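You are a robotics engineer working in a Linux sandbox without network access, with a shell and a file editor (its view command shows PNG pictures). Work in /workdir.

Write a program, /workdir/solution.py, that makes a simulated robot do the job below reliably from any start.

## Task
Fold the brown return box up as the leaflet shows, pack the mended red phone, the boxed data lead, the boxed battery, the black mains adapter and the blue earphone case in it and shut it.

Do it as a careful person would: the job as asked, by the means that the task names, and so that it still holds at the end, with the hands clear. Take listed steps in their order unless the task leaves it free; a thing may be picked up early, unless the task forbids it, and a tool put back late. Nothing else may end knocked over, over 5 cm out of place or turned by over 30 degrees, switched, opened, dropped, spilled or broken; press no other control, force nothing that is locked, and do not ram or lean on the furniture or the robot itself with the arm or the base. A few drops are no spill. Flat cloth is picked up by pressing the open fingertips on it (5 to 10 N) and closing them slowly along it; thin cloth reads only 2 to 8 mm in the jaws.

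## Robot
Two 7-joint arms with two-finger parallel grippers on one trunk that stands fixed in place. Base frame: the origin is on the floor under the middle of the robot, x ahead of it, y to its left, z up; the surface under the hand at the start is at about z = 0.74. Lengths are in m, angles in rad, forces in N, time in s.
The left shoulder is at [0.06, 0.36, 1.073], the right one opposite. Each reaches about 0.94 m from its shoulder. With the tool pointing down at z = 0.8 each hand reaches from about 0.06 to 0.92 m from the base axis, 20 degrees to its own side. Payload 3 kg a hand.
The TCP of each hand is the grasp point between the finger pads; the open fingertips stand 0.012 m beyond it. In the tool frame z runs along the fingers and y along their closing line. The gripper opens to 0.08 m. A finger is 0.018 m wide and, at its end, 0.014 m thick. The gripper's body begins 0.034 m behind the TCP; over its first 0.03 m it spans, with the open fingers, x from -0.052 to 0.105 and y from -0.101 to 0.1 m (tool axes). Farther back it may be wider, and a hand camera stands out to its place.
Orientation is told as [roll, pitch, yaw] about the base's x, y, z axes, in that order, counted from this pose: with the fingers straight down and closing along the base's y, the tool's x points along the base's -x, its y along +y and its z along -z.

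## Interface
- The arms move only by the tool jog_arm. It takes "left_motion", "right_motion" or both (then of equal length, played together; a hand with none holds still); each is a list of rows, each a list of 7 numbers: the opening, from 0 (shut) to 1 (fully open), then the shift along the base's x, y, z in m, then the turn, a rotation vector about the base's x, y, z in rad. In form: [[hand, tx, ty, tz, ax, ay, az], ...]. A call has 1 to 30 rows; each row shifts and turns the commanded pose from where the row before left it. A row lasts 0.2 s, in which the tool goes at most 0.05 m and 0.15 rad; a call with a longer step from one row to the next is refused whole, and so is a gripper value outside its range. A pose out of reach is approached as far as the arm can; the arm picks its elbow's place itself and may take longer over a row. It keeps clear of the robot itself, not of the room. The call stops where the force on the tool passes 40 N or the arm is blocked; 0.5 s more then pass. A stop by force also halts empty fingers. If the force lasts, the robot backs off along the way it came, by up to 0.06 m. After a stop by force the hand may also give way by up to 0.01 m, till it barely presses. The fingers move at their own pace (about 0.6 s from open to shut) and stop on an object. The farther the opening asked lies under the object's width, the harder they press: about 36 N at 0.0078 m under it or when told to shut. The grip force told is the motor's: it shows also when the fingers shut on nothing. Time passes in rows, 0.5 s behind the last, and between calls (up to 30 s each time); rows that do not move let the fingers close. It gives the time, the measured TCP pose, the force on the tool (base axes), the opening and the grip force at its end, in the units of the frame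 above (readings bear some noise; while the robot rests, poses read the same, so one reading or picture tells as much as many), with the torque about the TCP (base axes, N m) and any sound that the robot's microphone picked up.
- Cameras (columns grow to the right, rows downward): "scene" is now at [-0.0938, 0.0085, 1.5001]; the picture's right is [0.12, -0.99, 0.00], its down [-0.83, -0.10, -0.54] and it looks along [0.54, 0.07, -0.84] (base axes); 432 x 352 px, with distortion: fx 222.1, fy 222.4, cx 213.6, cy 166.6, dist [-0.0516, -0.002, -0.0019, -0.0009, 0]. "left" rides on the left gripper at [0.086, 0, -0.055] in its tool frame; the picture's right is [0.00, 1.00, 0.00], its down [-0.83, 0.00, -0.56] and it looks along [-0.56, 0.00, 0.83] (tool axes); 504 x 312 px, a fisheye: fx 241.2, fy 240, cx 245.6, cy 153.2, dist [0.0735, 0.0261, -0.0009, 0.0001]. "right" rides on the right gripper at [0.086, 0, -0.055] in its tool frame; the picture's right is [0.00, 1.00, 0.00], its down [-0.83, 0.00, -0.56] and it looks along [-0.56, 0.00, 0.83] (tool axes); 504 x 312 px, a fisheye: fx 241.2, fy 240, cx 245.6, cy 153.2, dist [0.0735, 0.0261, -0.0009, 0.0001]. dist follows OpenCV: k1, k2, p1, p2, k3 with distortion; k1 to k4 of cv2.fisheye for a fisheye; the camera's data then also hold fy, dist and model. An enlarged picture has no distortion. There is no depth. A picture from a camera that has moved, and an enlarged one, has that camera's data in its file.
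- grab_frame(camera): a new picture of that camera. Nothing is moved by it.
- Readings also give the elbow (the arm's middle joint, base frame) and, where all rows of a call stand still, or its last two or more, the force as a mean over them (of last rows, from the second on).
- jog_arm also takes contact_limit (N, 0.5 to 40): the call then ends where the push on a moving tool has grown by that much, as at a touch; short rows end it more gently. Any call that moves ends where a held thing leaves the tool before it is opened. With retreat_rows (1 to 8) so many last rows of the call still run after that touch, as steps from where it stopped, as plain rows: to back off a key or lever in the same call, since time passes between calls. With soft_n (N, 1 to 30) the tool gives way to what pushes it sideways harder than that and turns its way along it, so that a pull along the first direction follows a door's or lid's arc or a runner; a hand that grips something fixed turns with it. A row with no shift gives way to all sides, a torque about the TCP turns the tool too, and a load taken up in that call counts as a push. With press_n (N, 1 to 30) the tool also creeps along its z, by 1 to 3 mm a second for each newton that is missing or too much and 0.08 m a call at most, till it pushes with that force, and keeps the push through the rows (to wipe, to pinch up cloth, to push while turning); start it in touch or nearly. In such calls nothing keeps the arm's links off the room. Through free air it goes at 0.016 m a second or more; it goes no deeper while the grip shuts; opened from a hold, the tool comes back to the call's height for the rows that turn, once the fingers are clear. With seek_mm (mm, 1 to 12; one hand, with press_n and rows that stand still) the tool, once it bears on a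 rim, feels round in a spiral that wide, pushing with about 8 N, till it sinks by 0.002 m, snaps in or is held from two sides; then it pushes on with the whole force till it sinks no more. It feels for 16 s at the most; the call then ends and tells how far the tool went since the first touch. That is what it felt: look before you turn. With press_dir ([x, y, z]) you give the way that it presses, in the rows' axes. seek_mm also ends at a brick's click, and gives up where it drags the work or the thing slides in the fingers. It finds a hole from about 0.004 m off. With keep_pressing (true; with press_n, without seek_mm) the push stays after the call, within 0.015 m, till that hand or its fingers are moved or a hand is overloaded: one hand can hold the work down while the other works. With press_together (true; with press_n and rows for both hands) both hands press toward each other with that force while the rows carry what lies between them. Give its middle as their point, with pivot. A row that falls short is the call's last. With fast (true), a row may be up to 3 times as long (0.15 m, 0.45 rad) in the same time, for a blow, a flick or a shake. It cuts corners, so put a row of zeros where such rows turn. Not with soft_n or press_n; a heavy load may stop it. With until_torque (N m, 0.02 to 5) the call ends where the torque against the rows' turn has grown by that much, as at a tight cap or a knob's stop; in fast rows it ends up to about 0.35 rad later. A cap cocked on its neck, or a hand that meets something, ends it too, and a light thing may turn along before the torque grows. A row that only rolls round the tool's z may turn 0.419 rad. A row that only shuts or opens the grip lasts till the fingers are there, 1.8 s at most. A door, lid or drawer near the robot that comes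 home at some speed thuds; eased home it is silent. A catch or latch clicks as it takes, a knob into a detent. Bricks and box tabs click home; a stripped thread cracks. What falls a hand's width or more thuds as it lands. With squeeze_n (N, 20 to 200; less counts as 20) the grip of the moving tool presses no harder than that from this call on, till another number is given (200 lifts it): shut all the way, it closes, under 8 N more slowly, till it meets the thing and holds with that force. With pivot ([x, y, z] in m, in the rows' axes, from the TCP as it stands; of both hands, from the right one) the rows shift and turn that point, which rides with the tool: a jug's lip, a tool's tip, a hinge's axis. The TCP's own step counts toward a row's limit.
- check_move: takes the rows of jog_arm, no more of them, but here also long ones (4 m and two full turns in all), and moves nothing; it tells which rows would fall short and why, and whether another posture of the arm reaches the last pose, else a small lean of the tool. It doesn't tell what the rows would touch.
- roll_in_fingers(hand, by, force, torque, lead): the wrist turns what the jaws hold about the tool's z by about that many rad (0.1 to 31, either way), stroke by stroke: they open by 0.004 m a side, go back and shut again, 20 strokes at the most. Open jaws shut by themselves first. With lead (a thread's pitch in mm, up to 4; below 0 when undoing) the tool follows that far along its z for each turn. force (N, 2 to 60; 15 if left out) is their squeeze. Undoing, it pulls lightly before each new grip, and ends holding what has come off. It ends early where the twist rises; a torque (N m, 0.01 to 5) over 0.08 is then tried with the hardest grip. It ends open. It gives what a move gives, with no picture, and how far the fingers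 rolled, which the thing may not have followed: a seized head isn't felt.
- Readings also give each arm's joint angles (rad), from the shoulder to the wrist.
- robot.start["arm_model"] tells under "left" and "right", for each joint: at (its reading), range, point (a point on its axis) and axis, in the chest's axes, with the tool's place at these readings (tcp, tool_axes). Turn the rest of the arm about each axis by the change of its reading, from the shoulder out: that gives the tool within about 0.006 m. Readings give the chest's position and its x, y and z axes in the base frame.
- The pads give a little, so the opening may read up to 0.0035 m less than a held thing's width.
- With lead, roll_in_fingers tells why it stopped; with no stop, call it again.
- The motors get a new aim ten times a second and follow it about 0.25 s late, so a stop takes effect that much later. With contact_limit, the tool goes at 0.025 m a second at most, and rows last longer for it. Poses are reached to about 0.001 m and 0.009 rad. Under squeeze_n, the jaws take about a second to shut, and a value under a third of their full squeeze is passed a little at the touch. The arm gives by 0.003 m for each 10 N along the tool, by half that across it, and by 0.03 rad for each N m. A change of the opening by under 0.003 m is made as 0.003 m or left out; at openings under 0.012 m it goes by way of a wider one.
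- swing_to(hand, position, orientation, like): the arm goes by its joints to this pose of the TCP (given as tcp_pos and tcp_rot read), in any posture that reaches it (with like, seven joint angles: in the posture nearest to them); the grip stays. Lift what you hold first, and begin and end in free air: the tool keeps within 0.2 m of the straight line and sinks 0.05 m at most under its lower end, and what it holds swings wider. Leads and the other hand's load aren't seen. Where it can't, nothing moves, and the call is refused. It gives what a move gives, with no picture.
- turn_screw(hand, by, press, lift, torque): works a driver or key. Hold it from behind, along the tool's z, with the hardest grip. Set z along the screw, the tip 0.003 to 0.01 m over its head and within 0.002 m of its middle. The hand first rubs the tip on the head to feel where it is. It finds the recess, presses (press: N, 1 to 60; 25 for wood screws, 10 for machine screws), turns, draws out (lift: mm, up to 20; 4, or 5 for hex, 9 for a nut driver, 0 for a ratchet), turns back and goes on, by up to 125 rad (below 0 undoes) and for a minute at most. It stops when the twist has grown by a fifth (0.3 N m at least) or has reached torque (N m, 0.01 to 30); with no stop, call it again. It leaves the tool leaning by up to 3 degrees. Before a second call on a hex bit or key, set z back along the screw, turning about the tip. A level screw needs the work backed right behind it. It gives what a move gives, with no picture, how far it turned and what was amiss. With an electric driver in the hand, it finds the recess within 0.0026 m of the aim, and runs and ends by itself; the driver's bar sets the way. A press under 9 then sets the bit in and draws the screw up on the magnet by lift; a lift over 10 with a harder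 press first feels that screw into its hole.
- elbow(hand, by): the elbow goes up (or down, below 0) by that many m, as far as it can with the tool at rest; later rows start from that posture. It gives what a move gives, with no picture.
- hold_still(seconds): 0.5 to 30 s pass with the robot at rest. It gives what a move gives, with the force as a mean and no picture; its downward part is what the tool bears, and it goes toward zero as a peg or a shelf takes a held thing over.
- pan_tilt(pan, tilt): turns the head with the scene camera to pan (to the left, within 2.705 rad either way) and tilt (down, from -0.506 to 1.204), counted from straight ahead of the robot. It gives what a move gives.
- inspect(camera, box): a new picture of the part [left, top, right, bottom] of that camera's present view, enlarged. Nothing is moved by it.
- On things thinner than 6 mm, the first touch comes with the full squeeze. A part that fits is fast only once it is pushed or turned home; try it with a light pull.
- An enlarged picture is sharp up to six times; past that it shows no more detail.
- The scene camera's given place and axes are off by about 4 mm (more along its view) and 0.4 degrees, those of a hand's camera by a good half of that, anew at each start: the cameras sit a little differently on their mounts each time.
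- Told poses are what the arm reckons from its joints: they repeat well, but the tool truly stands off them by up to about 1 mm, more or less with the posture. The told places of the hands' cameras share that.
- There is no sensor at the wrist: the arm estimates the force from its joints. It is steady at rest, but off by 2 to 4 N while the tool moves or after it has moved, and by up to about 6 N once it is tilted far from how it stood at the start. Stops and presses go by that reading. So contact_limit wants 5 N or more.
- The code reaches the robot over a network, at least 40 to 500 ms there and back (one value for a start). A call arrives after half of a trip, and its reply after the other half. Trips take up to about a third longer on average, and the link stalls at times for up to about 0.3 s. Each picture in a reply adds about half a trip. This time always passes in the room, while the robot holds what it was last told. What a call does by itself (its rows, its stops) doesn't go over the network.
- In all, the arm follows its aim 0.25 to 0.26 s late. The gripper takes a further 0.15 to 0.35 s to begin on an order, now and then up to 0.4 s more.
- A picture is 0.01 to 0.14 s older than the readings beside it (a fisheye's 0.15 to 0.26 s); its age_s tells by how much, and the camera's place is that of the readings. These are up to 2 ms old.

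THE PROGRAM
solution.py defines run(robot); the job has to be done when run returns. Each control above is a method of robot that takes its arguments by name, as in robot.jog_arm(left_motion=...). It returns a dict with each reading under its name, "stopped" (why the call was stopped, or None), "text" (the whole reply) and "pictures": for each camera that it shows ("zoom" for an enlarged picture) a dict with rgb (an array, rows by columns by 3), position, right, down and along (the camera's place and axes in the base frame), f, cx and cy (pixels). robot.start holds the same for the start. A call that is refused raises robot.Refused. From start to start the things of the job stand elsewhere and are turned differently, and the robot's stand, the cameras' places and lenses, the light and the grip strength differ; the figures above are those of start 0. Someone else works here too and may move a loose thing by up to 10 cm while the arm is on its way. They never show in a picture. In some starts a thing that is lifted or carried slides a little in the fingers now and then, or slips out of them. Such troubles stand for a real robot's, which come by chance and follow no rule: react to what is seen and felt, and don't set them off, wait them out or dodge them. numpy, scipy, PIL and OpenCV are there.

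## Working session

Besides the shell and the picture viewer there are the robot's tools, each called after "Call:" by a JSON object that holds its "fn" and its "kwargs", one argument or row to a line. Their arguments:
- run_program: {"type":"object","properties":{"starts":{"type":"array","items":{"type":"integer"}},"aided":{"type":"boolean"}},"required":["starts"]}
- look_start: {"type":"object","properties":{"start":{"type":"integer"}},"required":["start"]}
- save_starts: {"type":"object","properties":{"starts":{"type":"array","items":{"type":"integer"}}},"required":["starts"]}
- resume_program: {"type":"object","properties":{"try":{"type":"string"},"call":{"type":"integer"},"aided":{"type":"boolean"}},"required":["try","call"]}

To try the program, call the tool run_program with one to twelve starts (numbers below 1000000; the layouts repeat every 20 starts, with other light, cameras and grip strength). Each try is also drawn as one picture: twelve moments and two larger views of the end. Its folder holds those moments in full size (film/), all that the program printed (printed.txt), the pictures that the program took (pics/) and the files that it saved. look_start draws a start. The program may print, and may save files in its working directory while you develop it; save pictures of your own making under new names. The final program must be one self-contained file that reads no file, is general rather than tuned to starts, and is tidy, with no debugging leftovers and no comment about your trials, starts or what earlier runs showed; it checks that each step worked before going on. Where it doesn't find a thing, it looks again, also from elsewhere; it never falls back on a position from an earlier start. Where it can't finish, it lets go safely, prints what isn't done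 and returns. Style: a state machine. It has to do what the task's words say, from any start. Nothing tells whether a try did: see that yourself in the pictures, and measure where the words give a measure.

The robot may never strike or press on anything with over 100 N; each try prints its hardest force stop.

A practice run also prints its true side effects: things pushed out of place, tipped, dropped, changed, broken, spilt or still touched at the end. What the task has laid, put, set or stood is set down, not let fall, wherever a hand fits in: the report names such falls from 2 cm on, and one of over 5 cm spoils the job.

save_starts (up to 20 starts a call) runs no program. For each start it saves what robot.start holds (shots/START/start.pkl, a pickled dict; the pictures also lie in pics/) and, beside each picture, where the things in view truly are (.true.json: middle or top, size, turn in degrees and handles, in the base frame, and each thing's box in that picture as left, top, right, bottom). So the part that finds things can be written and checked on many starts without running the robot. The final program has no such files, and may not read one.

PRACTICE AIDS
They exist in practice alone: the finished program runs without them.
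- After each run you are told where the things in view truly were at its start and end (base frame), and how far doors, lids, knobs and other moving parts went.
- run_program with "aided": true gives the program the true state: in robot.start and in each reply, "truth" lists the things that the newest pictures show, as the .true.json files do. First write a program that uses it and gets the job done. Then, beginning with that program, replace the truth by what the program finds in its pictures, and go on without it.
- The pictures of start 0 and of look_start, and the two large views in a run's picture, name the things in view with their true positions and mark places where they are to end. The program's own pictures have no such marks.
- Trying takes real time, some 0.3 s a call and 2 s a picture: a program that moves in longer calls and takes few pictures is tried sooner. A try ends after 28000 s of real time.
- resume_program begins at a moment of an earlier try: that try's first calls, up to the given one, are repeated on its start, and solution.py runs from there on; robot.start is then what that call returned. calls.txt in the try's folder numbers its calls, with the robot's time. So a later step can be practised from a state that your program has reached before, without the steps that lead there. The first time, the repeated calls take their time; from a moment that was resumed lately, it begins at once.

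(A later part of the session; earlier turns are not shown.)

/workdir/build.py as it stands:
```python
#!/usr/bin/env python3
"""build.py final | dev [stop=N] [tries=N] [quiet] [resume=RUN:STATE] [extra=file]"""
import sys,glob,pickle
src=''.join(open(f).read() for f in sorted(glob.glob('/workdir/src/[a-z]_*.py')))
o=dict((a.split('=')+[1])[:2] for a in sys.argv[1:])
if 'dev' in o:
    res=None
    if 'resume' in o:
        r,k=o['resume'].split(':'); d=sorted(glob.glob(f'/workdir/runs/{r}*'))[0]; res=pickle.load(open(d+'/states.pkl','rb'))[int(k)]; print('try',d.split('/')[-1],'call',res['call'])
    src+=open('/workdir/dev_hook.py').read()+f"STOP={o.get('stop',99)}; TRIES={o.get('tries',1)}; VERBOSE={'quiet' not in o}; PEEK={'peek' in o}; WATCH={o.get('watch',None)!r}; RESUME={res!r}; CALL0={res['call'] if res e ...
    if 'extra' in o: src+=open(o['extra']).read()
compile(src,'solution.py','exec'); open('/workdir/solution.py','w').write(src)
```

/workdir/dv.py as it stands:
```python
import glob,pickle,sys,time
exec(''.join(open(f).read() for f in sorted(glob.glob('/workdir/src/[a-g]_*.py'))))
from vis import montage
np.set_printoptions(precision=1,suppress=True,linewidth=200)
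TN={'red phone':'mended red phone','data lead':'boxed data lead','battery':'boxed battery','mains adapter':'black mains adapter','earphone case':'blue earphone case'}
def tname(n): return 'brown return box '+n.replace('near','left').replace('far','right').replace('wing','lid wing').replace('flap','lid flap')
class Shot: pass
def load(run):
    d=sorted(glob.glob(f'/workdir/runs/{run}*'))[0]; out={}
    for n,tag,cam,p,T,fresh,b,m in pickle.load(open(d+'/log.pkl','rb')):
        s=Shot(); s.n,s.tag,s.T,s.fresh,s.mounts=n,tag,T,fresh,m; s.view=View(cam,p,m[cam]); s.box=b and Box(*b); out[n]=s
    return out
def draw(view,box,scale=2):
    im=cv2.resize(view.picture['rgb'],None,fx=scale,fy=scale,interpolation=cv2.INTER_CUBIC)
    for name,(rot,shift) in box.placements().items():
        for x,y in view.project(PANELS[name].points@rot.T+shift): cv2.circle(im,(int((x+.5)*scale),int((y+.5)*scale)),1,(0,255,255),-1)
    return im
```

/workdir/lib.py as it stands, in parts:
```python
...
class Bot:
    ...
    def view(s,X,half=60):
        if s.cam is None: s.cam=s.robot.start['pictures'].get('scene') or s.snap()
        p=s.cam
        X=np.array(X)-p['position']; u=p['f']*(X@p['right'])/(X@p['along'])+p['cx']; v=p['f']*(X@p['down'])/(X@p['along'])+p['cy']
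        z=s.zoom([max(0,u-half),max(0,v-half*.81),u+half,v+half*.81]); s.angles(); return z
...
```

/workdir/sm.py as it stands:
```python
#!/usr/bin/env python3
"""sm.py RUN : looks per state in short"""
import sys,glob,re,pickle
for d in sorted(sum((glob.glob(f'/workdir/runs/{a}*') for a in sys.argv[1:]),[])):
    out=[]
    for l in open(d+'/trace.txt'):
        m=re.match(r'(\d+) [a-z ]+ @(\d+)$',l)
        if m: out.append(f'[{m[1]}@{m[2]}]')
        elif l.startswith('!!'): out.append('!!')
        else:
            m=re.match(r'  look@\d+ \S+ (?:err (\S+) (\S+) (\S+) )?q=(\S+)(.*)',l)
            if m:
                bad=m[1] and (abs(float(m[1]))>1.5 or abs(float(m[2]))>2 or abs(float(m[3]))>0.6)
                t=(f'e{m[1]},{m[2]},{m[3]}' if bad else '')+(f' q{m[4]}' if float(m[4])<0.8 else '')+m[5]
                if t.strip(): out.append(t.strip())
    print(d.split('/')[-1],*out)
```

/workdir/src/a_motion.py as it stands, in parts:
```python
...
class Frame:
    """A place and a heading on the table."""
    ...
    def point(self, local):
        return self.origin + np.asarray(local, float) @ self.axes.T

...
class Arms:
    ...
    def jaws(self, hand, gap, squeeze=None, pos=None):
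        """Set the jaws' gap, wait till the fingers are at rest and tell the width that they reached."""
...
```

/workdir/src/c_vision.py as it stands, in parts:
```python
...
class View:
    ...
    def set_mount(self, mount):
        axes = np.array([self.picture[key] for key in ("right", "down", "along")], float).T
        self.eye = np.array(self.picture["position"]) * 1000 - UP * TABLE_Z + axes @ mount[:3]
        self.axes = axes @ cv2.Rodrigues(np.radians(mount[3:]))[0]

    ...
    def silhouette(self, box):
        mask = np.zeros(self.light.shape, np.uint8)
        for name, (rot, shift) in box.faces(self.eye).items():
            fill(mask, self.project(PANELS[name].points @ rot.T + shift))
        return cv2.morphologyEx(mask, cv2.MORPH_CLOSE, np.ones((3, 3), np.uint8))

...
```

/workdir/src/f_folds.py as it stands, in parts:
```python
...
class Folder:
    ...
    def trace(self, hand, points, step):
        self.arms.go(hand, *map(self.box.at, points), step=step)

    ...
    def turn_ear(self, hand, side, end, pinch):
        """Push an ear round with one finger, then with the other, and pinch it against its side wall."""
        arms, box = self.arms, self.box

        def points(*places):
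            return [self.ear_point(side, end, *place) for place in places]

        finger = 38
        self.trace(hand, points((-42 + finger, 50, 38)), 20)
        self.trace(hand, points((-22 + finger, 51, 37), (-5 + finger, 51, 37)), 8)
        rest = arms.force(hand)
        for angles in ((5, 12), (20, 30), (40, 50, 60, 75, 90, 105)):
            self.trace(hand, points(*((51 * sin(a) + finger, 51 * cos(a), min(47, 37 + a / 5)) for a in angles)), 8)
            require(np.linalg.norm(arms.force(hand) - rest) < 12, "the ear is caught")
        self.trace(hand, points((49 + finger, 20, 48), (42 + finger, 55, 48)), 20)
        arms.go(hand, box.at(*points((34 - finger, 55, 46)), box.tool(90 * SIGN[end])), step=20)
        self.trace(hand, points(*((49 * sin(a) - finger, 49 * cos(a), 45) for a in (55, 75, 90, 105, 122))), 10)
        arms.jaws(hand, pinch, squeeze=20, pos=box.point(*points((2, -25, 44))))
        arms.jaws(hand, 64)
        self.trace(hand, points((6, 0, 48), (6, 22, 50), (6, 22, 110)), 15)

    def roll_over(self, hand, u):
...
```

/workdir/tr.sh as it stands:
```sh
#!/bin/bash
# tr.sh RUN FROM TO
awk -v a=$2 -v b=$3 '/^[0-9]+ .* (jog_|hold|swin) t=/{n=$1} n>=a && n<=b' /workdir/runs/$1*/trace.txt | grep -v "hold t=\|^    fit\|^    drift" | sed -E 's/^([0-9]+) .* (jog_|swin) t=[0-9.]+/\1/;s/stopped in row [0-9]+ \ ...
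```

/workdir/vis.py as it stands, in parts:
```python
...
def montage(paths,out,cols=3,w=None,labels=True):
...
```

```bash
cd /workdir; cat dev_hook.py; cat t_goods.py; cat x1.py; ./sm.py 086; ls runs | tail -20
```

```text
# ======== dev
import pickle, re, base64, zlib, sys, time
np.set_printoptions(precision=1, suppress=True, linewidth=200)
TN={'red phone':'mended red phone','data lead':'boxed data lead','battery':'boxed battery','mains adapter':'black mains adapter','earphone case':'blue earphone case'}
def tname(n): return 'brown return box '+n.replace('near','left').replace('far','right').replace('wing','lid wing').replace('flap','lid flap')
class Spy:
    def __init__(s,robot):
        s.r=robot; s.start=robot.start; s.Refused=robot.Refused; s.n=CALL0; s.T={}; s.fresh={}; s.log=[]; s.tag=''; s.trace=open('trace.txt','w'); s.job=None
        s.take(robot.start)
    def take(s,r):
        if r.get('truth'):
            s.fresh={t['name']:t for t in r['truth']}; s.T.update(s.fresh)
    def __getattr__(s,name):
        f=getattr(s.r,name)
        def call(**k):
            s.n+=1; r=f(**k); s.take(r)
            b=s.job and s.job.box
            for c,p in r['pictures'].items():
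                s.log.append((s.n,s.tag,k.get('camera'),p,dict(s.T),list(s.fresh),b and (b.x,b.y,b.yaw,dict(b.angles)),{c:m.copy() for c,m in s.job.eyes.mounts.items()}))
            if 'left_tcp_pos' in r:
                fr=b or BASE; t=f"{s.n} {s.tag[:14]} {name[:4]} t={r['clock']}"
                for h in HANDS:
                    if h+'_motion' in k or name!='jog_arm': t+=f" {h[0]}{fr.local(np.array(r[h+'_tcp_pos'])*1000-UP*740)} F{np.array(r[h+'_force'])@fr.axes} w{r[h+'_width']*1000:.1f}"
                extra=[l[:160] for l in r['text'].split('\n') if not re.match(r'(left_|right_|chest|head|clock|taken|stops so|\w+ joints allow)',l) and 'times; it has' not in l]
                print(re.sub(r' +',' ',t),*extra,file=s.trace,flush=True)
                if WATCH and name=='jog_arm' and b and s.tag.startswith(WATCH) and LAST.get('armed',WATCH!='roll'):
                    s.job.eyes.zoom_round(Frame(*b.point((0,-60,0))[:2]) if WATCH=='roll' else b,125 if WATCH=='roll' else 170); t=s.box(); e=b.local(t.origin)
                    print('      ',*sorted(f"{''.join(w[0] for w in k[17:].split())}={x['now']}" for k,x in s.fresh.items() if 'now' in x and (WATCH!='roll' or 'back' not in k)),f'box {e[0]:.1f} {e[1]:.1f} {t.yaw-b.yaw:.1f}',file=s.trace,flush=True)
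            return r
        return call
    def box(s):
        t=s.T.get('brown return box')
        if not t: return None
        yaw=t['yaw']; c=np.array(t['centre'][:2])*1000
        for k in ('lid flap','lid','back wall'):
            x=s.fresh.get('brown return box '+k)
            if x and 'brown return box' in s.fresh and x['pivot'][2]<0.745:
                d=np.array(x['pivot'][:2])*1000-c; yaw=np.degrees(np.arctan2(-d[0],d[1])); break
        return Frame(*c,yaw)
def say(*a):
    print(*a,file=SPY.trace,flush=True)
    if VERBOSE: print(*a)
_look=Job.look
def look(job,*creases,**k):
    _look(job,*creases,**k); t=SPY.box(); b=job.box
    if t:
        e=t.local(b.origin); A={n:(b.angles[n],SPY.fresh[tname(n)]['now']) for n in PANELS if tname(n) in SPY.fresh}
        say(f"  look@{SPY.n} ({b.x:.0f},{b.y:.0f},{b.yaw:.1f}) err {e[0]:.1f} {e[1]:.1f} {b.yaw-t.yaw:.1f} q={LAST['q']:.2f}",*[f"{''.join(w[0] for w in n.replace('near','l').replace('far','r').split())}={a:.0f}/{x:.0f}" for n,(a,x) in A.items() if n in creases or abs(a-x)>5])
    else: say(f"  look@{SPY.n} ({b.x:.0f},{b.y:.0f},{b.yaw:.1f}) q={LAST['q']:.2f}",*[f"{n}={b.angles[n]:.0f}" for n in creases])
Job.look=look
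LAST={}
def peek(cls,name):
    f=getattr(cls,name)
    def g(self,*a,**k):
        r=f(self,*a,**k); b=SPY.job.box; LAST['armed']=True
        if PEEK:
            SPY.job.eyes.zoom_round(Frame(*b.point((0,-60,0))[:2]),125); t=SPY.box(); e=b.local(t.origin)
            print('  peek',name,*sorted(f"{''.join(w[0] for w in k[17:].split())}={x['now']}" for k,x in SPY.fresh.items() if 'now' in x and 'back' not in k),f'box {e[0]:.1f} {e[1]:.1f} {t.yaw-b.yaw:.1f}',file=SPY.trace,flush=True)
        return r
    setattr(cls,name,g)
for _n in ('roll_over','fold_inner_wall'): peek(Folder,_n)
_travel=Arms.travel
def travel(arms,*a,**goals):
    _travel(arms,*a,**goals)
    if 0: print('    drift',*[f"{h[0]}{arms.pos(h)-arms.aim[h][0]} {np.degrees(Rotation.from_matrix(arms.rot(h)@arms.aim[h][1].T).as_rotvec())}" for h in HANDS if h in goals],file=SPY.trace)
Arms.travel=travel
_fit=fit_box
def fit_box(*a,**k):
    b,q=_fit(*a,**k); LAST['q']=q; print(f'    fit {b.x:.1f} {b.y:.1f} {b.yaw:.1f} q={q:.2f}',file=SPY.trace); return b,q
_fg=find_good
def find_good(view,good,*a,**k):
    f=_fg(view,good,*a,**k); n=[k for k,g in GOODS.items() if g is good][0]; t=SPY.T.get(TN[n])
    print(f'    good@{SPY.n} {n} {view.camera}',f and (f.origin[:2],round(float(f.yaw))),t and (np.array(t['centre'])*1000,t['yaw'],t['tilt']),file=SPY.trace)
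    return f
def pack_state(job):
    d={k:v for k,v in vars(job).items() if k not in('arms','eyes','last_look','load')}
    def plain(v):
        if isinstance(v,Box): return ('Box',float(v.x),float(v.y),float(v.yaw),{k:float(a) for k,a in v.angles.items()})
        if isinstance(v,Frame): return ('Frame',float(v.x),float(v.y),float(v.yaw))
        if isinstance(v,dict): return {k:plain(x) for k,x in v.items()}
        if isinstance(v,np.generic): return v.item()
        return v
    return dict(job={k:plain(v) for k,v in d.items()},mounts={c:m.tolist() for c,m in job.eyes.mounts.items()},
                aim={h:(p.tolist(),r.tolist()) for h,(p,r) in job.arms.aim.items()},gap={h:float(g) for h,g in job.arms.gap.items()})
def run(robot):
    global SPY
    if 'left_tcp_pos' not in robot.start: robot.start.update({k:v for k,v in robot.hold_still(seconds=0.5).items() if k!='pictures'}); globals()['CALL0']+=1
    SPY=robot=Spy(robot); job=SPY.job=Job(robot); state=setbacks=0; saved={}; t0=time.time()
    if RESUME:
        state=RESUME['state']
        def un(v):
            if isinstance(v,tuple) and v and v[0] in('Box','Frame'): return globals()[v[0]](*v[1:])
            if isinstance(v,dict): return {k:un(x) for k,x in v.items()}
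            return v
        for k,v in RESUME['job'].items(): setattr(job,k,un(v))
        job.eyes.mounts={c:np.array(m) for c,m in RESUME['mounts'].items()}
        job.arms.aim={h:(np.array(p),np.array(r)) for h,(p,r) in RESUME['aim'].items()}; job.arms.gap=RESUME['gap']
        if job.box and state not in OVERRIDE: job.look()
    try:
        while state<min(len(STATES),STOP) and setbacks<TRIES:
            name,action,*arguments=STATES[state]; SPY.tag=name
            if not setbacks: saved[state]=dict(pack_state(job),state=state,call=SPY.n); say(f'{state} {name} @{SPY.n}')
            try:
                if setbacks: job.recover()
                if state in OVERRIDE: OVERRIDE[state](job,robot)
                else: action(job,*arguments)
                state,setbacks=state+1,0
            except (Setback,robot.Refused) as e:
                t=f'!! {state} {name} @{SPY.n}: {str(e)[:150]}'; print(t); print(t,file=SPY.trace); setbacks+=1
                if setbacks>=TRIES:
                    print('   q',*[job.arms.reading[h+'_joint angles'] for h in HANDS])
                    if job.box: job.eyes.zoom(job.eyes.window(job.box.corners())); print('  ',{''.join(w[0] for w in k[17:].split()):t['now'] for k,t in SPY.fresh.items() if abs(t.get('now',0))>1})
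        saved[state+100*bool(setbacks)]=dict(pack_state(job),state=state,call=SPY.n)
        print(f'end state {state}/{len(STATES)} calls {SPY.n} clock {job.arms.reading["clock"]} real {time.time()-t0:.0f}')
    finally:
        pickle.dump(saved,open('states.pkl','wb')); pickle.dump(SPY.log,open('log.pkl','wb'))
OVERRIDE={}
import glob,pickle,sys,time
exec(''.join(open(f).read() for f in sorted(glob.glob('src/[a-d]_*.py'))))
from vis import montage
ims=[]
TN={'red phone':'mended red phone','data lead':'boxed data lead','battery':'boxed battery','mains adapter':'black mains adapter','earphone case':'blue earphone case'}
for d in sys.argv[1:]:
    L=pickle.load(open(d+'/log.pkl','rb')); T={t['name']:t for l in L for t in l[3]}
    mounts={c:np.zeros(6) for c in MOUNT_SPREAD}
    V=lambda tag,i=0:[View('scene' if k=='zoom' else k,p,mounts['scene' if k=='zoom' else k]) for t,k,p,_ in L if t==tag][i]
    b=search_box(V('bench'),Box(520,180,0),250,range(-60,61,3))
    views=[V(t) for t in ('blank','left180','left0','right180','right0')]
    b,q=fit_box(views[:1],b); b,q=fit_box(views,b,mounts=mounts,reaches=(10,5,3,3)); print(b.x,b.y,b.yaw,q)
    v=V('bench'); print(find_leaflet(v,Frame(b.x+200,b.y)),find_table_edge(v,Frame(b.x,0)))
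    G={}
    for n,g in GOODS.items():
        t0=time.time(); G[n]=f=find_good(v,g,Frame(b.x,b.y-330),280); t1=time.time()-t0
        h=find_good(V('tray',1),g,f,120) if f else None
        s=lambda f:f and (vec(f.x,f.y)-np.array(T[TN[n]]['centre'][:2])*1000).round(1).tolist()+[f.yaw,round(float(f.score),2)]
        print(n,s(f),s(h),round(t1,1))
    t=find_tray(v,Frame(*np.mean([f.origin[:2] for f in G.values() if f],0))); print(t and (t.x,t.y,t.yaw),T['grey goods tray']['centre'])
    v=V('tray',1)
    ims.append(v.plan(v.rgb,Frame(t.x,t.y),190,0.5,22).astype(np.uint8)[:,200:560])
montage(ims,'v/m.png',2)
def cure(job,robot):
    arms=job.arms; arms.resync('right'); LAST['armed']=True
    arms.aim['left']=(arms.pos('left')-7*UP,arms.rot('left'))
    arms.gap['left']=0
    f=Folder(arms,job.box); arms.clicks=0
    f.straddle('right',22,13,1)
    arms.lower('right',15,26)
    arms.wait(30); f.straddle('right',arms.aim['right'][0][2]-TIP,13,1)
    arms.wait(30); f.straddle('right',arms.aim['right'][0][2]-TIP,13,1)
    f.straddle('right',22,13,1); f.straddle('right',22,0)
    f.rock_tabs_home('right')
OVERRIDE[7]=cure
086_start10 [0@0] [1@22] [2@51] [3@92] [4@114] [5@136] lbe=92/93 [6@169] [7@191] e1.6,-0.3,0.3 [8@256] e1.6,-0.5,0.3 e1.9,-0.5,0.3 q0.78 rw=90/92 [9@293] e1.7,-1.2,0.3 lw=88/92 [10@332] e1.8,-0.5,0.6 f=63/66 [11@361] [12@380] [13@419] [14@451] [15@483] [16@517] !! [17@587] q0.72
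086_start2 [0@0] e-1.7,-0.5,0.0 [1@22] ls=87/87 [2@53] [3@93] rbe=92/95 [4@116] [5@139] e-1.8,-0.1,0.1 lbe=92/95 [6@172] [7@196] !! q0.70 q0.70 !! q0.70 !!
086_start3 [0@0] [1@22] ls=89/88 [2@51] q0.74 q0.71 [3@91] q0.69 rbe=93/95 [4@113] q0.70 [5@134] lbe=88/90 [6@165] [7@186] [8@248] rw=89/91 [9@287] lw=0/0 !! lw=90/93 [10@353] f=63/66 [11@381] [12@400] [13@439] [14@471] [15@503] [16@537] [17@568] q0.74
086_start4 [0@0] [1@24] [2@55] [3@93] [4@115] [5@138] lbe=86/89 [6@170] [7@194] [8@254] e-0.4,-2.2,0.1 rw=89/91 [9@292] lw=88/91 [10@332] e-0.9,-2.2,0.2 f=63/66 [11@360] [12@379] [13@418] [14@451] [15@483] [16@516] [17@550] q0.71
086_start5 [0@0] [1@25] e1.7,-1.0,0.0 [2@53] [3@92] [4@119] [5@142] [6@175] [7@197] e2.0,-0.6,0.1 [8@257] e2.1,-0.9,0.2 e1.7,-1.7,0.2 q0.79 [9@298] e1.7,-1.6,0.1 e1.7,-1.4,0.2 [10@336] f=65/68 [11@365] [12@382] [13@421] [14@455] [15@487] [16@520] [17@554] e1.3,-1.3,0.7 e1.7,-0.4,-0.5 q0.73
086_start6 [0@0] [1@26] [2@56] [3@97] [4@118] [5@139] [6@174] [7@196] [8@259] [9@297] [10@335] f=65/67 [11@364] [12@381] [13@420] [14@453] !! [15@495] [16@528] [17@574] q0.76
086_start7 [0@0] [1@23] [2@51] [3@89] [4@111] [5@134] lbe=90/92 [6@168] [7@191] [8@251] q0.79 q0.77 rw=88/90 [9@289] lw=90/92 [10@317] f=62/66 [11@346] q0.79 [12@365] !! q0.78 [13@410] [14@442] !! [15@485] !! q0.79 !! !!
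086_start9 [0@0] [1@22] [2@51] [3@90] rbe=92/94 [4@114] [5@137] lbe=86/88 [6@169] [7@191] [8@260] rw=90/92 [9@297] lw=88/92 [10@336] f=64/66 [11@365] [12@384] [13@423] [14@455] !! [15@503] !! [16@547] [17@578] q0.79
082_start1
082_start2
082_start3
082_start4
082_start5
082_start6
082_start7
082_start9
083_start1
084_start1
085_start1
086_start10
086_start2
086_start3
086_start4
086_start5
086_start6
086_start7
086_start9
087_start2
```

```bash
cd /workdir; python3 - <<'E'
p='src/f_folds.py'; s=open(p).read()
old='''        arms.jaws(hand, 64)
        self.trace(hand, points((6, 0, 48), (6, 22, 50), (6, 22, 110)), 15)
'''
new='''        arms.jaws(hand, 76)
        self.trace(hand, points((28, -25, 44)), 15)
        self.trace(hand, points((38.5, -25, 44)), 3)      # the outer finger sets the side wall upright again
        self.trace(hand, points((33, -25, 46), (33, -25, 110)), 15)
'''
assert old in s; open(p,'w').write(s.replace(old,new))
E
./build.py dev tries=1 stop=8 resume=086_start2:3 peek
```

```text
try 086_start2 call 93
```

Call:
{"fn": "resume_program", "kwargs": {
  "try": "086_start2",
  "call": 93,
  "aided": true
}}

```text
start 2: the program ran to its end; ended at 571 s after 177 calls; force stops 0; side effects: none; picture: runs/088_start2/film.png
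truly, at the start (base frame, m): brown return box middle [0.523, 0.264, 0.741], turned -9.0 degrees; mended red phone middle [0.376, -0.093, 0.752], turned -90.0 degrees; brown return box inside top [0.523, 0.265, 0.743], turned -9.0 degrees; boxed data lead middle [0.451, -0.075, 0.752], turned -90.0 degrees; boxed battery middle [0.525, -0.113, 0.752], turned -90.0 degrees; black mains adapter middle [0.596, -0.069, 0.754], turned -90.0 degrees; blue earphone case middle [0.646, -0.131, 0.753], turned -90.0 degrees; brown return box left side middle [0.382, 0.287, 0.741], turned to 0.0 degrees (shut 90.0, open 0.0); brown return box front wall middle [0.503, 0.143, 0.741], turned to -0.0 degrees (shut 90.0, open 0.0); brown return box back wall middle [0.543, 0.384, 0.741], turned to -0.0 degrees (shut 90.0, open 0.0); brown return box left front ear middle [0.363, 0.171, 0.741], turned to -0.0 degrees (shut 90.0, open 0.0); brown return box left back ear middle [0.402, 0.403, 0.741], turned to 0.0 degrees (shut 90.0, open 0.0); brown return box wall top middle [0.497, 0.11, 0.741], turned to -0.0 degrees (shut 90.0, open 0.0); white charging lead middle [0.617, -0.21, 0.742]; grey goods tray middle [0.508, -0.093, 0.744], turned -90.0 degrees; brown return box inner wall middle [0.491, 0.077, 0.741], turned to -0.0 degrees (shut 90.0, open 0.0)
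truly, at the end (base frame, m): brown return box middle [0.515, 0.252, 0.742], turned 0.0 degrees; mended red phone middle [0.376, -0.093, 0.752], turned -90.0 degrees; brown return box inside top [0.515, 0.254, 0.743], turned 0.0 degrees; boxed data lead middle [0.451, -0.075, 0.752], turned -90.0 degrees; boxed battery middle [0.525, -0.113, 0.752], turned -90.0 degrees; black mains adapter middle [0.596, -0.069, 0.754], turned -90.0 degrees; blue earphone case middle [0.646, -0.131, 0.753], turned -90.0 degrees; brown return box left lid wing middle [0.384, 0.495, 0.742], turned to 0.0 degrees (shut 90.0, open 0.0); brown return box lid flap middle [0.514, 0.604, 0.742], turned to 0.0 degrees (shut 90.0, open 0.0); brown return box lid middle [0.515, 0.492, 0.741], turned to -0.0 degrees (shut 90.0, open 0.0); white charging lead middle [0.617, -0.458, 0.742]; brown return box left back ear middle [0.433, 0.338, 0.773], turned to 93.5 degrees (shut 90.0, open 0.0); black charging lead middle [0.617, -0.334, 0.742]; brown return box back wall middle [0.515, 0.375, 0.742], turned to 0.0 degrees (shut 90.0, open 0.0); brown return box right lid wing middle [0.646, 0.496, 0.742], turned to 0.1 degrees (shut 90.0, open 0.0); brown return box right back ear middle [0.598, 0.341, 0.773], turned to 90.1 degrees (shut 90.0, open 0.0)
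truly, parts that move: brown return box left side turns from 90 (shut) to 0 (open) degrees: 0 at the start, 0 to 145.5 on the way, 89 at the end; brown return box front wall turns from 90 (shut) to 0 (open) degrees: -0 at the start, -0 to 90.4 on the way, 89.6 at the end; brown return box back wall turns from 90 (shut) to 0 (open) degrees: -0 at the start, -0.7 to 0.6 on the way, 0 at the end; brown return box left front ear turns from 90 (shut) to 0 (open) degrees: -0 at the start, -25.4 to 172 on the way, 95.6 at the end; brown return box left back ear turns from 90 (shut) to 0 (open) degrees: 0 at the start, -25.3 to 172 on the way, 93.5 at the end; brown return box wall top turns from 90 (shut) to 0 (open) degrees: -0 at the start, -1.2 to 98.1 on the way, 82.7 at the end; brown return box inner wall turns from 90 (shut) to 0 (open) degrees: -0 at the start, -0.8 to 108.1 on the way, 96.6 at the end; brown return box left lid wing turns from 90 (shut) to 0 (open) degrees: 0 at the start, 0 to 0 on the way, 0 at the end
  look@97 (416,216,0.4) err -1.1 0.2 0.2 q=0.85
3 turn in the far back ear @97
  look@120 (416,216,0.4) err -1.2 0.1 0.2 q=0.84 rbe=88/90
4 turn in the far front ear @120
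  look@144 (416,216,0.4) err -1.5 0.1 0.2 q=0.84
5 turn in the near back ear @144
  look@154 (513,251,0.0) err -1.0 0.3 0.2 q=0.98
  look@181 (513,251,0.0) err -1.1 0.4 0.2 q=0.98 lbe=92/94
6 turn in the near front ear @181
  look@206 (512,252,0.1) err -1.5 0.6 0.1 q=0.98
7 roll the front wall over @206
  look@270 (515,252,0.5) err -0.1 0.1 0.3 q=0.98
end state 8/18 calls 270 clock 570.8 real 338
```

```bash
cd /workdir; grep -h "good@" runs/086_start{7,9,6,10}/trace.txt | cut -c1-150
```

```text
    good@21 red phone scene (array([ 474.8, -143.4]), 270) (array([ 476., -143.,  752.]), -90.0, 0)
    good@21 data lead scene (array([ 551.8, -125.4]), 270) (array([ 551., -125.,  752.]), -90.0, 0)
    good@21 battery scene (array([ 627.8, -163.4]), 273) (array([ 625., -163.,  752.]), -90.0, 0)
    good@21 mains adapter scene (array([ 680.8, -110.4]), 90) (array([ 696., -119.,  754.]), -90.0, 0)
    good@21 earphone case scene (array([ 746.8, -181.4]), 0) (array([ 746., -181.,  753.]), -90.0, 0)
    good@367 red phone scene (array([ 474.4, -143.8]), 270) (array([ 476., -143.,  752.]), -90.0, 0)
    good@371 red phone right (array([ 474.4, -143.8]), 270) (array([ 476., -143.,  752.]), -90.0, 0)
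    good@404 red phone right (array([435.3,  -1.9]), 182) (array([480.,   0., 751.]), 2.0, 0)
    good@410 red phone scene (array([493.4,  -0.8]), 2) (array([480.,   0., 751.]), 2.0, 0)
    good@412 data lead scene (array([ 551.4, -126.8]), 270) (array([ 551., -125.,  752.]), -90.0, 0)
    good@416 data lead right (array([ 550.4, -124.8]), 270) (array([ 551., -125.,  752.]), -90.0, 0)
    good@442 data lead right (array([582.3,   1.5]), 180) (array([578.,   1., 751.]), -179.0, 0)
    good@445 battery scene (array([ 625.4, -163.8]), 270) (array([ 625., -163.,  752.]), -90.0, 0)
    good@449 battery right (array([ 625.4, -162.8]), 272) (array([ 625., -163.,  752.]), -90.0, 0)
    good@475 battery right None (array([457.,  74., 751.]), 0.0, 0)
    good@481 battery scene None (array([457.,  74., 751.]), 0.0, 0)
    good@485 battery right (array([455.4,  73. ]), -1) (array([457.,  74., 751.]), 0.0, 0)
    good@487 mains adapter scene (array([ 679.4, -110.8]), 91) (array([ 696., -119.,  754.]), -90.0, 0)
    good@491 mains adapter right (array([ 698.4, -123.8]), 98) (array([ 696., -119.,  754.]), -90.0, 0)
    good@495 mains adapter right (array([ 700.4, -124.8]), 3) (array([ 696., -119.,  754.]), -90.0, 0)
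    good@505 mains adapter scene (array([ 679.4, -110.8]), 91) (array([ 696., -119.,  754.]), -90.0, 0)
    good@509 mains adapter right (array([ 698.4, -124.8]), 98) (array([ 696., -119.,  754.]), -90.0, 0)
    good@513 mains adapter right (array([ 700.4, -125.8]), 8) (array([ 696., -119.,  754.]), -90.0, 0)
    good@523 mains adapter scene (array([ 679.4, -110.8]), 91) (array([ 696., -119.,  754.]), -90.0, 0)
    good@527 mains adapter right (array([ 698.4, -124.8]), 98) (array([ 696., -119.,  754.]), -90.0, 0)
    good@531 mains adapter right (array([ 700.4, -125.8]), 2) (array([ 696., -119.,  754.]), -90.0, 0)
    good@20 red phone scene (array([323.7, -94.1]), 270) (array([326., -93., 752.]), -90.0, 0)
    good@20 data lead scene (array([401.7, -76.1]), 270) (array([401., -75., 752.]), -90.0, 0)
    good@20 battery scene (array([ 476.7, -114.1]), 273) (array([ 475., -113.,  752.]), -90.0, 0)
    good@20 mains adapter scene None (array([546., -69., 754.]), -90.0, 0)
    good@20 earphone case scene (array([ 595.7, -132.1]), 0) (array([ 596., -131.,  753.]), -90.0, 0)
    good@386 red phone scene (array([323.4, -94.1]), 270) (array([326., -93., 752.]), -90.0, 0)
    good@390 red phone right (array([325.4, -94.1]), 270) (array([326., -93., 752.]), -90.0, 0)
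    good@423 red phone right (array([447.6,  55.3]), 1) (array([447.,  56., 751.]), 1.0, 0)
    good@425 data lead scene (array([400.4, -76.1]), 270) (array([401., -75., 752.]), -90.0, 0)
    good@429 data lead right (array([401.4, -74.1]), 270) (array([401., -75., 752.]), -90.0, 0)
    good@455 data lead right (array([549.6,  56.7]), 180) (array([546.,  58., 751.]), -180.0, 0)
    good@458 battery scene (array([ 474.4, -114.1]), 270) (array([ 475., -113.,  752.]), -90.0, 0)
    good@462 battery right (array([ 476.4, -113.1]), 271) (array([ 475., -113.,  752.]), -90.0, 0)
    good@473 battery scene (array([432.4, -84.1]), 271) (array([433., -83., 752.]), -89.0, 0)
    good@477 battery right (array([434.4, -84.1]), 273) (array([433., -83., 752.]), -89.0, 0)
    good@503 battery right (array([424.6, 128.9]), 0) (array([426., 131., 751.]), -1.0, 0)
    good@506 mains adapter scene (array([543.4, -62.1]), 90) (array([546., -69., 754.]), -90.0, 0)
    good@510 mains adapter right (array([547.4, -60.1]), 94) (array([546., -69., 754.]), -90.0, 0)
    good@537 mains adapter right None (array([493., 131., 753.]), 176.0, 0)
    good@543 mains adapter scene None (array([493., 131., 753.]), 176.0, 0)
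    good@547 mains adapter right (array([501.2, 127.7]), -5) (array([493., 131., 753.]), 176.0, 0)
    good@549 earphone case scene (array([ 594.4, -132.1]), 0) (array([ 596., -131.,  753.]), -90.0, 0)
    good@553 earphone case right (array([ 596.4, -132.1]), 0) (array([ 596., -131.,  753.]), -90.0, 0)
    good@578 earphone case right (array([563.6, 134.8]), 0) (array([564., 135., 752.]), 177.0, 0)
    good@24 red phone scene (array([ 374.7, -193. ]), 269) (array([ 376., -193.,  752.]), -90.0, 0)
    good@24 data lead scene (array([ 452.7, -176. ]), 270) (array([ 451., -175.,  752.]), -90.0, 0)
    good@24 battery scene (array([ 526.7, -212. ]), 268) (array([ 525., -213.,  752.]), -90.0, 0)
    good@24 mains adapter scene (array([ 594.7, -160. ]), 91) (array([ 596., -169.,  754.]), -90.0, 0)
    good@24 earphone case scene (array([ 648.7, -232. ]), 0) (array([ 646., -231.,  753.]), -90.0, 0)
    good@383 red phone scene (array([ 374.5, -193.6]), 270) (array([ 376., -193.,  752.]), -90.0, 0)
    good@387 red phone right (array([ 375.5, -192.6]), 270) (array([ 376., -193.,  752.]), -90.0, 0)
    good@420 red phone right (array([469.6, -39.8]), 1) (array([471., -40., 751.]), 2.0, 0)
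    good@423 data lead scene (array([ 451.5, -175.6]), 270) (array([ 451., -175.,  752.]), -90.0, 0)
    good@427 data lead right (array([ 451.5, -173.6]), 270) (array([ 451., -175.,  752.]), -90.0, 0)
    good@453 data lead right (array([573.6, -38.2]), 180) (array([567., -38., 751.]), -179.0, 0)
    good@455 battery scene (array([ 525.5, -212.6]), 270) (array([ 525., -213.,  752.]), -90.0, 0)
    good@459 battery right (array([ 527.5, -212.6]), 271) (array([ 525., -213.,  752.]), -90.0, 0)
    good@485 battery right None (array([449.,  33., 751.]), 0.0, 0)
    good@491 battery scene None (array([449.,  33., 751.]), 0.0, 0)
    good@495 battery right (array([448.1,  34.8]), -1) (array([449.,  33., 751.]), 0.0, 0)
    good@497 mains adapter scene (array([ 594.5, -160.6]), 90) (array([ 596., -169.,  754.]), -90.0, 0)
    good@501 mains adapter right (array([ 598.5, -160.6]), 94) (array([ 596., -169.,  754.]), -90.0, 0)
    good@528 mains adapter right (array([521.5,  34.9]), 1) (array([516.,  34., 753.]), -180.0, 0)
    good@530 earphone case scene (array([ 646.5, -231.6]), 0) (array([ 646., -231.,  753.]), -90.0, 0)
    good@534 earphone case right (array([ 646.5, -231.6]), 0) (array([ 646., -231.,  753.]), -90.0, 0)
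    good@574 earphone case right (array([587.4,  37. ]), 0) (array([589.,  37., 752.]), 175.0, 0)
    good@20 red phone scene (array([ 426.7, -144.3]), 269) (array([ 426., -143.,  752.]), -90.0, 0)
    good@20 data lead scene (array([ 503.7, -126.3]), 270) (array([ 501., -125.,  752.]), -90.0, 0)
    good@20 battery scene (array([ 580.7, -164.3]), 269) (array([ 575., -163.,  752.]), -90.0, 0)
    good@20 mains adapter scene (array([ 645.7, -111.3]), 91) (array([ 646., -119.,  754.]), -90.0, 0)
    good@20 earphone case scene (array([ 698.7, -182.3]), 0) (array([ 696., -181.,  753.]), -90.0, 0)
    good@382 red phone scene (array([ 426.1, -144.7]), 271) (array([ 426., -143.,  752.]), -90.0, 0)
    good@386 red phone right (array([ 426.1, -142.7]), 271) (array([ 426., -143.,  752.]), -90.0, 0)
    good@419 red phone right (array([470.6,   4.2]), 1) (array([472.,   5., 751.]), 0.0, 0)
    good@421 data lead scene (array([ 502.1, -126.7]), 270) (array([ 501., -125.,  752.]), -90.0, 0)
    good@425 data lead right (array([ 501.1, -123.7]), 270) (array([ 501., -125.,  752.]), -90.0, 0)
    good@451 data lead right (array([574.6,   3.5]), 181) (array([567.,   4., 751.]), -180.0, 0)
    good@453 battery scene (array([ 576.1, -163.7]), 270) (array([ 575., -163.,  752.]), -90.0, 0)
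    good@457 battery right (array([ 577.1, -162.7]), 271) (array([ 575., -163.,  752.]), -90.0, 0)
    good@483 battery right (array([450.7,  78. ]), 0) (array([451.,  80., 751.]), 1.0, 0)
    good@486 mains adapter scene (array([ 645.1, -111.7]), 91) (array([ 646., -119.,  754.]), -90.0, 0)
    good@490 mains adapter right (array([ 647.1, -109.7]), 94) (array([ 646., -119.,  754.]), -90.0, 0)
    good@517 mains adapter right (array([523.7,  78.9]), 0) (array([517.,  79., 753.]), 178.0, 0)
    good@521 earphone case scene (array([ 696.1, -182.7]), 0) (array([ 696., -181.,  753.]), -90.0, 0)
    good@525 earphone case right (array([ 696.1, -182.7]), 0) (array([ 696., -181.,  753.]), -90.0, 0)
    good@541 earphone case scene (array([ 696.1, -182.7]), 0) (array([ 696., -181.,  753.]), -90.0, 0)
    good@545 earphone case right (array([ 696.1, -182.7]), 0) (array([ 696., -181.,  753.]), -90.0, 0)
    good@587 earphone case right (array([589.8,  80.3]), 0) (array([591.,  80., 752.]), -179.0, 0)
```

```bash
cd /workdir; grep "peek\|click" runs/088_start2/trace.txt | cut -c1-200; ./py <<'E'
ims=[]
for run,ns in (('086_start7',(491,495,404,475)),('086_start9',(510,537)),('086_start6',(501,485))):
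    L=load(run)
    for n in ns:
        ims.append(L[n].view.picture['rgb'])
montage(ims,'v/m.png',2)
E
```

```text
  peek roll_over fw=89.4 iw=10.5 ls=87.4 rfe=89.6 rs=88.1 wt=65.3 box 2.5 0.4 -0.1
  peek fold_inner_wall fw=89.5 iw=74.5 ls=89.2 rfe=89.6 rs=89.8 wt=89.0 box 2.5 -0.6 -0.1
264 roll the front jog_ t=560.8 r[ 62.1 -87.8 34.5] F[ 0.1 1.1 -0.5] w9.4 heard: click, click
```

View /workdir/v/m.png

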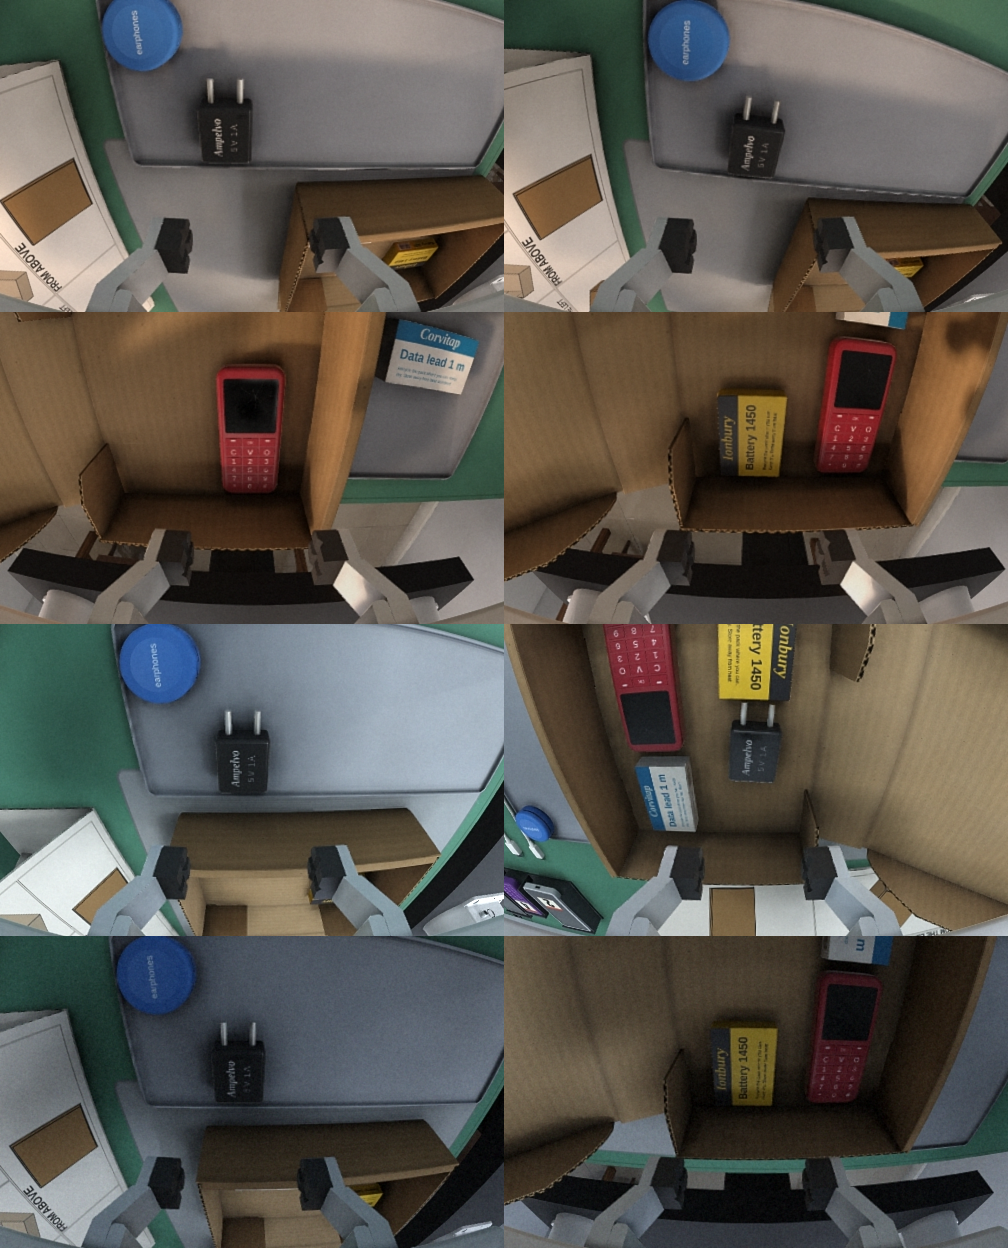

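```bash
cd /workdir; grep -l "pack.*held thing" runs/*/trace.txt 2>/dev/null; grep -il "held thing" runs/*/printed.txt | head -20; ./tr.sh 086_start10 525 537 170; ./tr.sh 086_start6 534 560 150; ./py <<'E'
import glob,os
for d in sorted(glob.glob('runs/*/log.pkl')):
    try: L=pickle.load(open(d,'rb'))
    except Exception as e: continue
    if L and len(L[0])==8:
        k=[l for l in L if l[1].startswith('pack')]
        if k: print(d,len(k))
E
```

```text
runs/019_start0/printed.txt
runs/034_start0/printed.txt
runs/043_start0/printed.txt
runs/065_start0/printed.txt
526 r[179.7 -222.9 38.5] F[-1.1 -0.2 0.6] w64.4
527 r[179.2 -223.1 35.6] F[-0.4 0.2 0.7] w64.4
528 r[179.3 -223.1 33.] F[-0.1 0.3 0.9] w64.4
529 r[179.4 -223.1 30.6] F[-0.8 0.4 0.2] w64.4
530 r[179.3 -223. 28.5] F[-0.4 0.1 1.2] w64.4
531 r[179.1 -222.9 25.2] F[-1.2 1. 1.1] w64.4
532 r[179.3 -223. 23.] F[-0.9 0.8 1.9] w64.4
533 r[179.1 -222.9 20.1] F[-0.2 0.8 0.7] w64.4
534 r[179.1 -222.9 17.9] F[0.1 -0.2 1.3] w64.4
535 r[178.9 -223.1 16.1] F[-1.4 -0.1 -0.2] w64.4 the force on the tool passed its limit at 40 N 
!! 16 pack the earphone case @535: the force on the tool passed its limit at 40 N 
536 r[178.8 -223.1 16.1] F[-1.4 0. -0.1] w80.0
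537 r[178.8 -223.3 85.8] F[-1. 0.9 0.] w80.0
535 r[128. -228.5 37.9] F[1.3 1.6 0.2] w64.0
536 r[127.9 -228.6 36.] F[1. 1.2 0.6] w64.0
537 r[128. -228.7 33.6] F[1.2 0.9 0.5] w64.0
538 r[128.1 -228.5 31.] F[1.3 0.8 1.] w64.0
539 r[128.2 -228.6 29.] F[1. 2. 0.] w64.0
540 r[128.2 -228.3 26.3] F[0.8 1.6 0.6] w64.0
541 r[128.1 -228.3 23.4] F[0.5 1.2 0.7] w64.0
542 r[128.2 -228.2 21.3] F[1.2 0.4 1.6] w64.0
543 r[128.4 -228.3 21.1] F[-1.6 0. 6.5] w63.6
544 r[128.6 -228.5 22.4] F[-0.2 2.5 -0.5] w64.0
545 r[128.5 -228.5 22.3] F[-0.4 2.5 -0.5] w46.9
547 r[116.3 -228.1 22.2] F[-0.2 0.7 0.6] w46.9
548 r[116.3 -228.2 22.2] F[-0.3 0.7 0.5] w57.0
549 r[116.3 -228.1 21.1] F[-0.1 0.2 4.1] w56.8
550 r[116.4 -228.1 20.7] F[-1.3 -0.6 7.9] w56.4
551 r[116.5 -228.1 21.6] F[0.8 1.2 0.4] w57.0
552 r[116.5 -228.1 21.5] F[0.9 1.3 0.6] w46.9
554 r[104. -228.1 21.8] F[0.3 0.7 -0.5] w46.9
555 r[104.1 -228.2 21.8] F[0.4 0.7 -0.6] w57.0
556 r[104.4 -228. 20.4] F[-0.1 1.6 -0.2] w57.0
557 r[104.6 -228.1 18.4] F[-1.3 1.3 1.8] w57.0
558 r[104.3 -228.1 16.4] F[-1.1 1.9 0.3] w57.0
559 r[104.2 -228.1 16.4] F[-1.1 2.2 0.] w57.0
560 r[104.2 -228.1 16.4] F[-0.8 1.9 -0.4] w47.1
runs/062_start0/log.pkl 3
runs/063_start0/log.pkl 10
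runs/064_start0/log.pkl 3
runs/066_start0/log.pkl 3
runs/069_start12/log.pkl 15
runs/069_start18/log.pkl 15
runs/086_start10/log.pkl 18
runs/086_start3/log.pkl 15
runs/086_start4/log.pkl 15
runs/086_start5/log.pkl 15
runs/086_start6/log.pkl 18
runs/086_start7/log.pkl 26
runs/086_start9/log.pkl 21
```

```bash
cd /workdir; cat > t_set.py <<'E'
from dv import *
RUNS=sorted(d.split('/')[1] for d in glob.glob('runs/0[6-9]*/log.pkl')+glob.glob('runs/1*/log.pkl') if d.split('/')[1][:3] in('069','086') or d.split('/')[1]>'089')
def truth(s,n):
    t=s.T.get(TN[n])
    if not t: return None
    f=Frame(*np.array(t['centre'][:2])*1000,t['yaw'])
    if n=='mains adapter': f=Frame(*f.point((-9,0,0))[:2],f.yaw)
    f.z=t['centre'][2]*1000-740; f.tilt=t['tilt']; return f
def cardcol(L):
    out={}
    sv=[s for s in L.values() if s.tag.startswith('find')]
    b=[s.box for s in sv if s.box][0]
    for s in sv:
        s.view.set_mount(sv[-1].mounts[s.view.camera])
        m=cv2.erode(s.view.silhouette(b),np.ones((7,7)))>0
        if m.sum()>2000: out.setdefault(s.view.camera,[]).append(np.median(s.view.rgb[m],0))
    return out
E
./py <<'E'
from t_set import *
for r in RUNS:
    L=load(r); cc=cardcol(L)
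    print(r,*[f"{c}:"+' '.join(f"{v[1]:.0f}({v[0]/v[1]:.2f},{v[2]/v[1]:.2f})" for v in vs[-2:]) for c,vs in cc.items() if c!='left'])
L=load('086_start7'); print(L[491].T[TN['mains adapter']], L[491].T[TN['red phone']],L[491].T['grey goods tray'])
E
```

```text
069_start12 scene:147(1.25,0.74) 147(1.24,0.74) right:99(1.28,0.70) 127(1.25,0.72)
069_start18 scene:106(1.21,0.76) 103(1.21,0.76) right:113(1.24,0.74) 110(1.24,0.74)
069_start7 scene:158(1.28,0.70) 158(1.28,0.70) right:129(1.31,0.69) 129(1.30,0.69)
069_start9 scene:118(1.14,0.79) 118(1.14,0.79) right:140(1.12,0.79) 136(1.12,0.79)
086_start10 scene:173(1.25,0.72) 172(1.25,0.71) right:169(1.27,0.70) 170(1.26,0.69)
086_start2 scene:99(1.25,0.72) 99(1.25,0.72) right:101(1.28,0.73) 103(1.28,0.73)
086_start3 scene:111(1.27,0.73) 110(1.28,0.74) right:95(1.16,0.77) 96(1.17,0.77)
086_start4 scene:101(1.16,0.75) 101(1.16,0.75) right:98(1.18,0.72) 82(1.20,0.71)
086_start5 scene:154(1.35,0.70) 153(1.35,0.71) right:132(1.33,0.71) 131(1.34,0.70)
086_start6 scene:98(1.13,0.80) 97(1.14,0.79) right:91(1.13,0.79) 88(1.12,0.78)
086_start7 scene:158(1.28,0.70) 158(1.28,0.70) right:129(1.31,0.69) 128(1.30,0.69)
086_start9 scene:118(1.14,0.79) 118(1.14,0.79) right:144(1.12,0.79) 136(1.12,0.79)
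{'name': 'black mains adapter', 'centre': [0.696, -0.119, 0.754], 'size': [0.06, 0.036, 0.02], 'yaw': -90.0, 'tilt': 0, 'foot_top_z': [0.744, 0.764]} {'name': 'mended red phone', 'centre': [0.48, 0.0, 0.751], 'size': [0.102, 0.043, 0.016], 'yaw': 2.0, 'tilt': 0, 'foot_top_z': [0.743, 0.759]} {'name': 'grey goods tray', 'centre': [0.608, -0.143, 0.744], 'size': [0.14, 0.34, 0.009], 'yaw': -90.0, 'tilt': 0, 'foot_top_z': [0.74, 0.749]}
```

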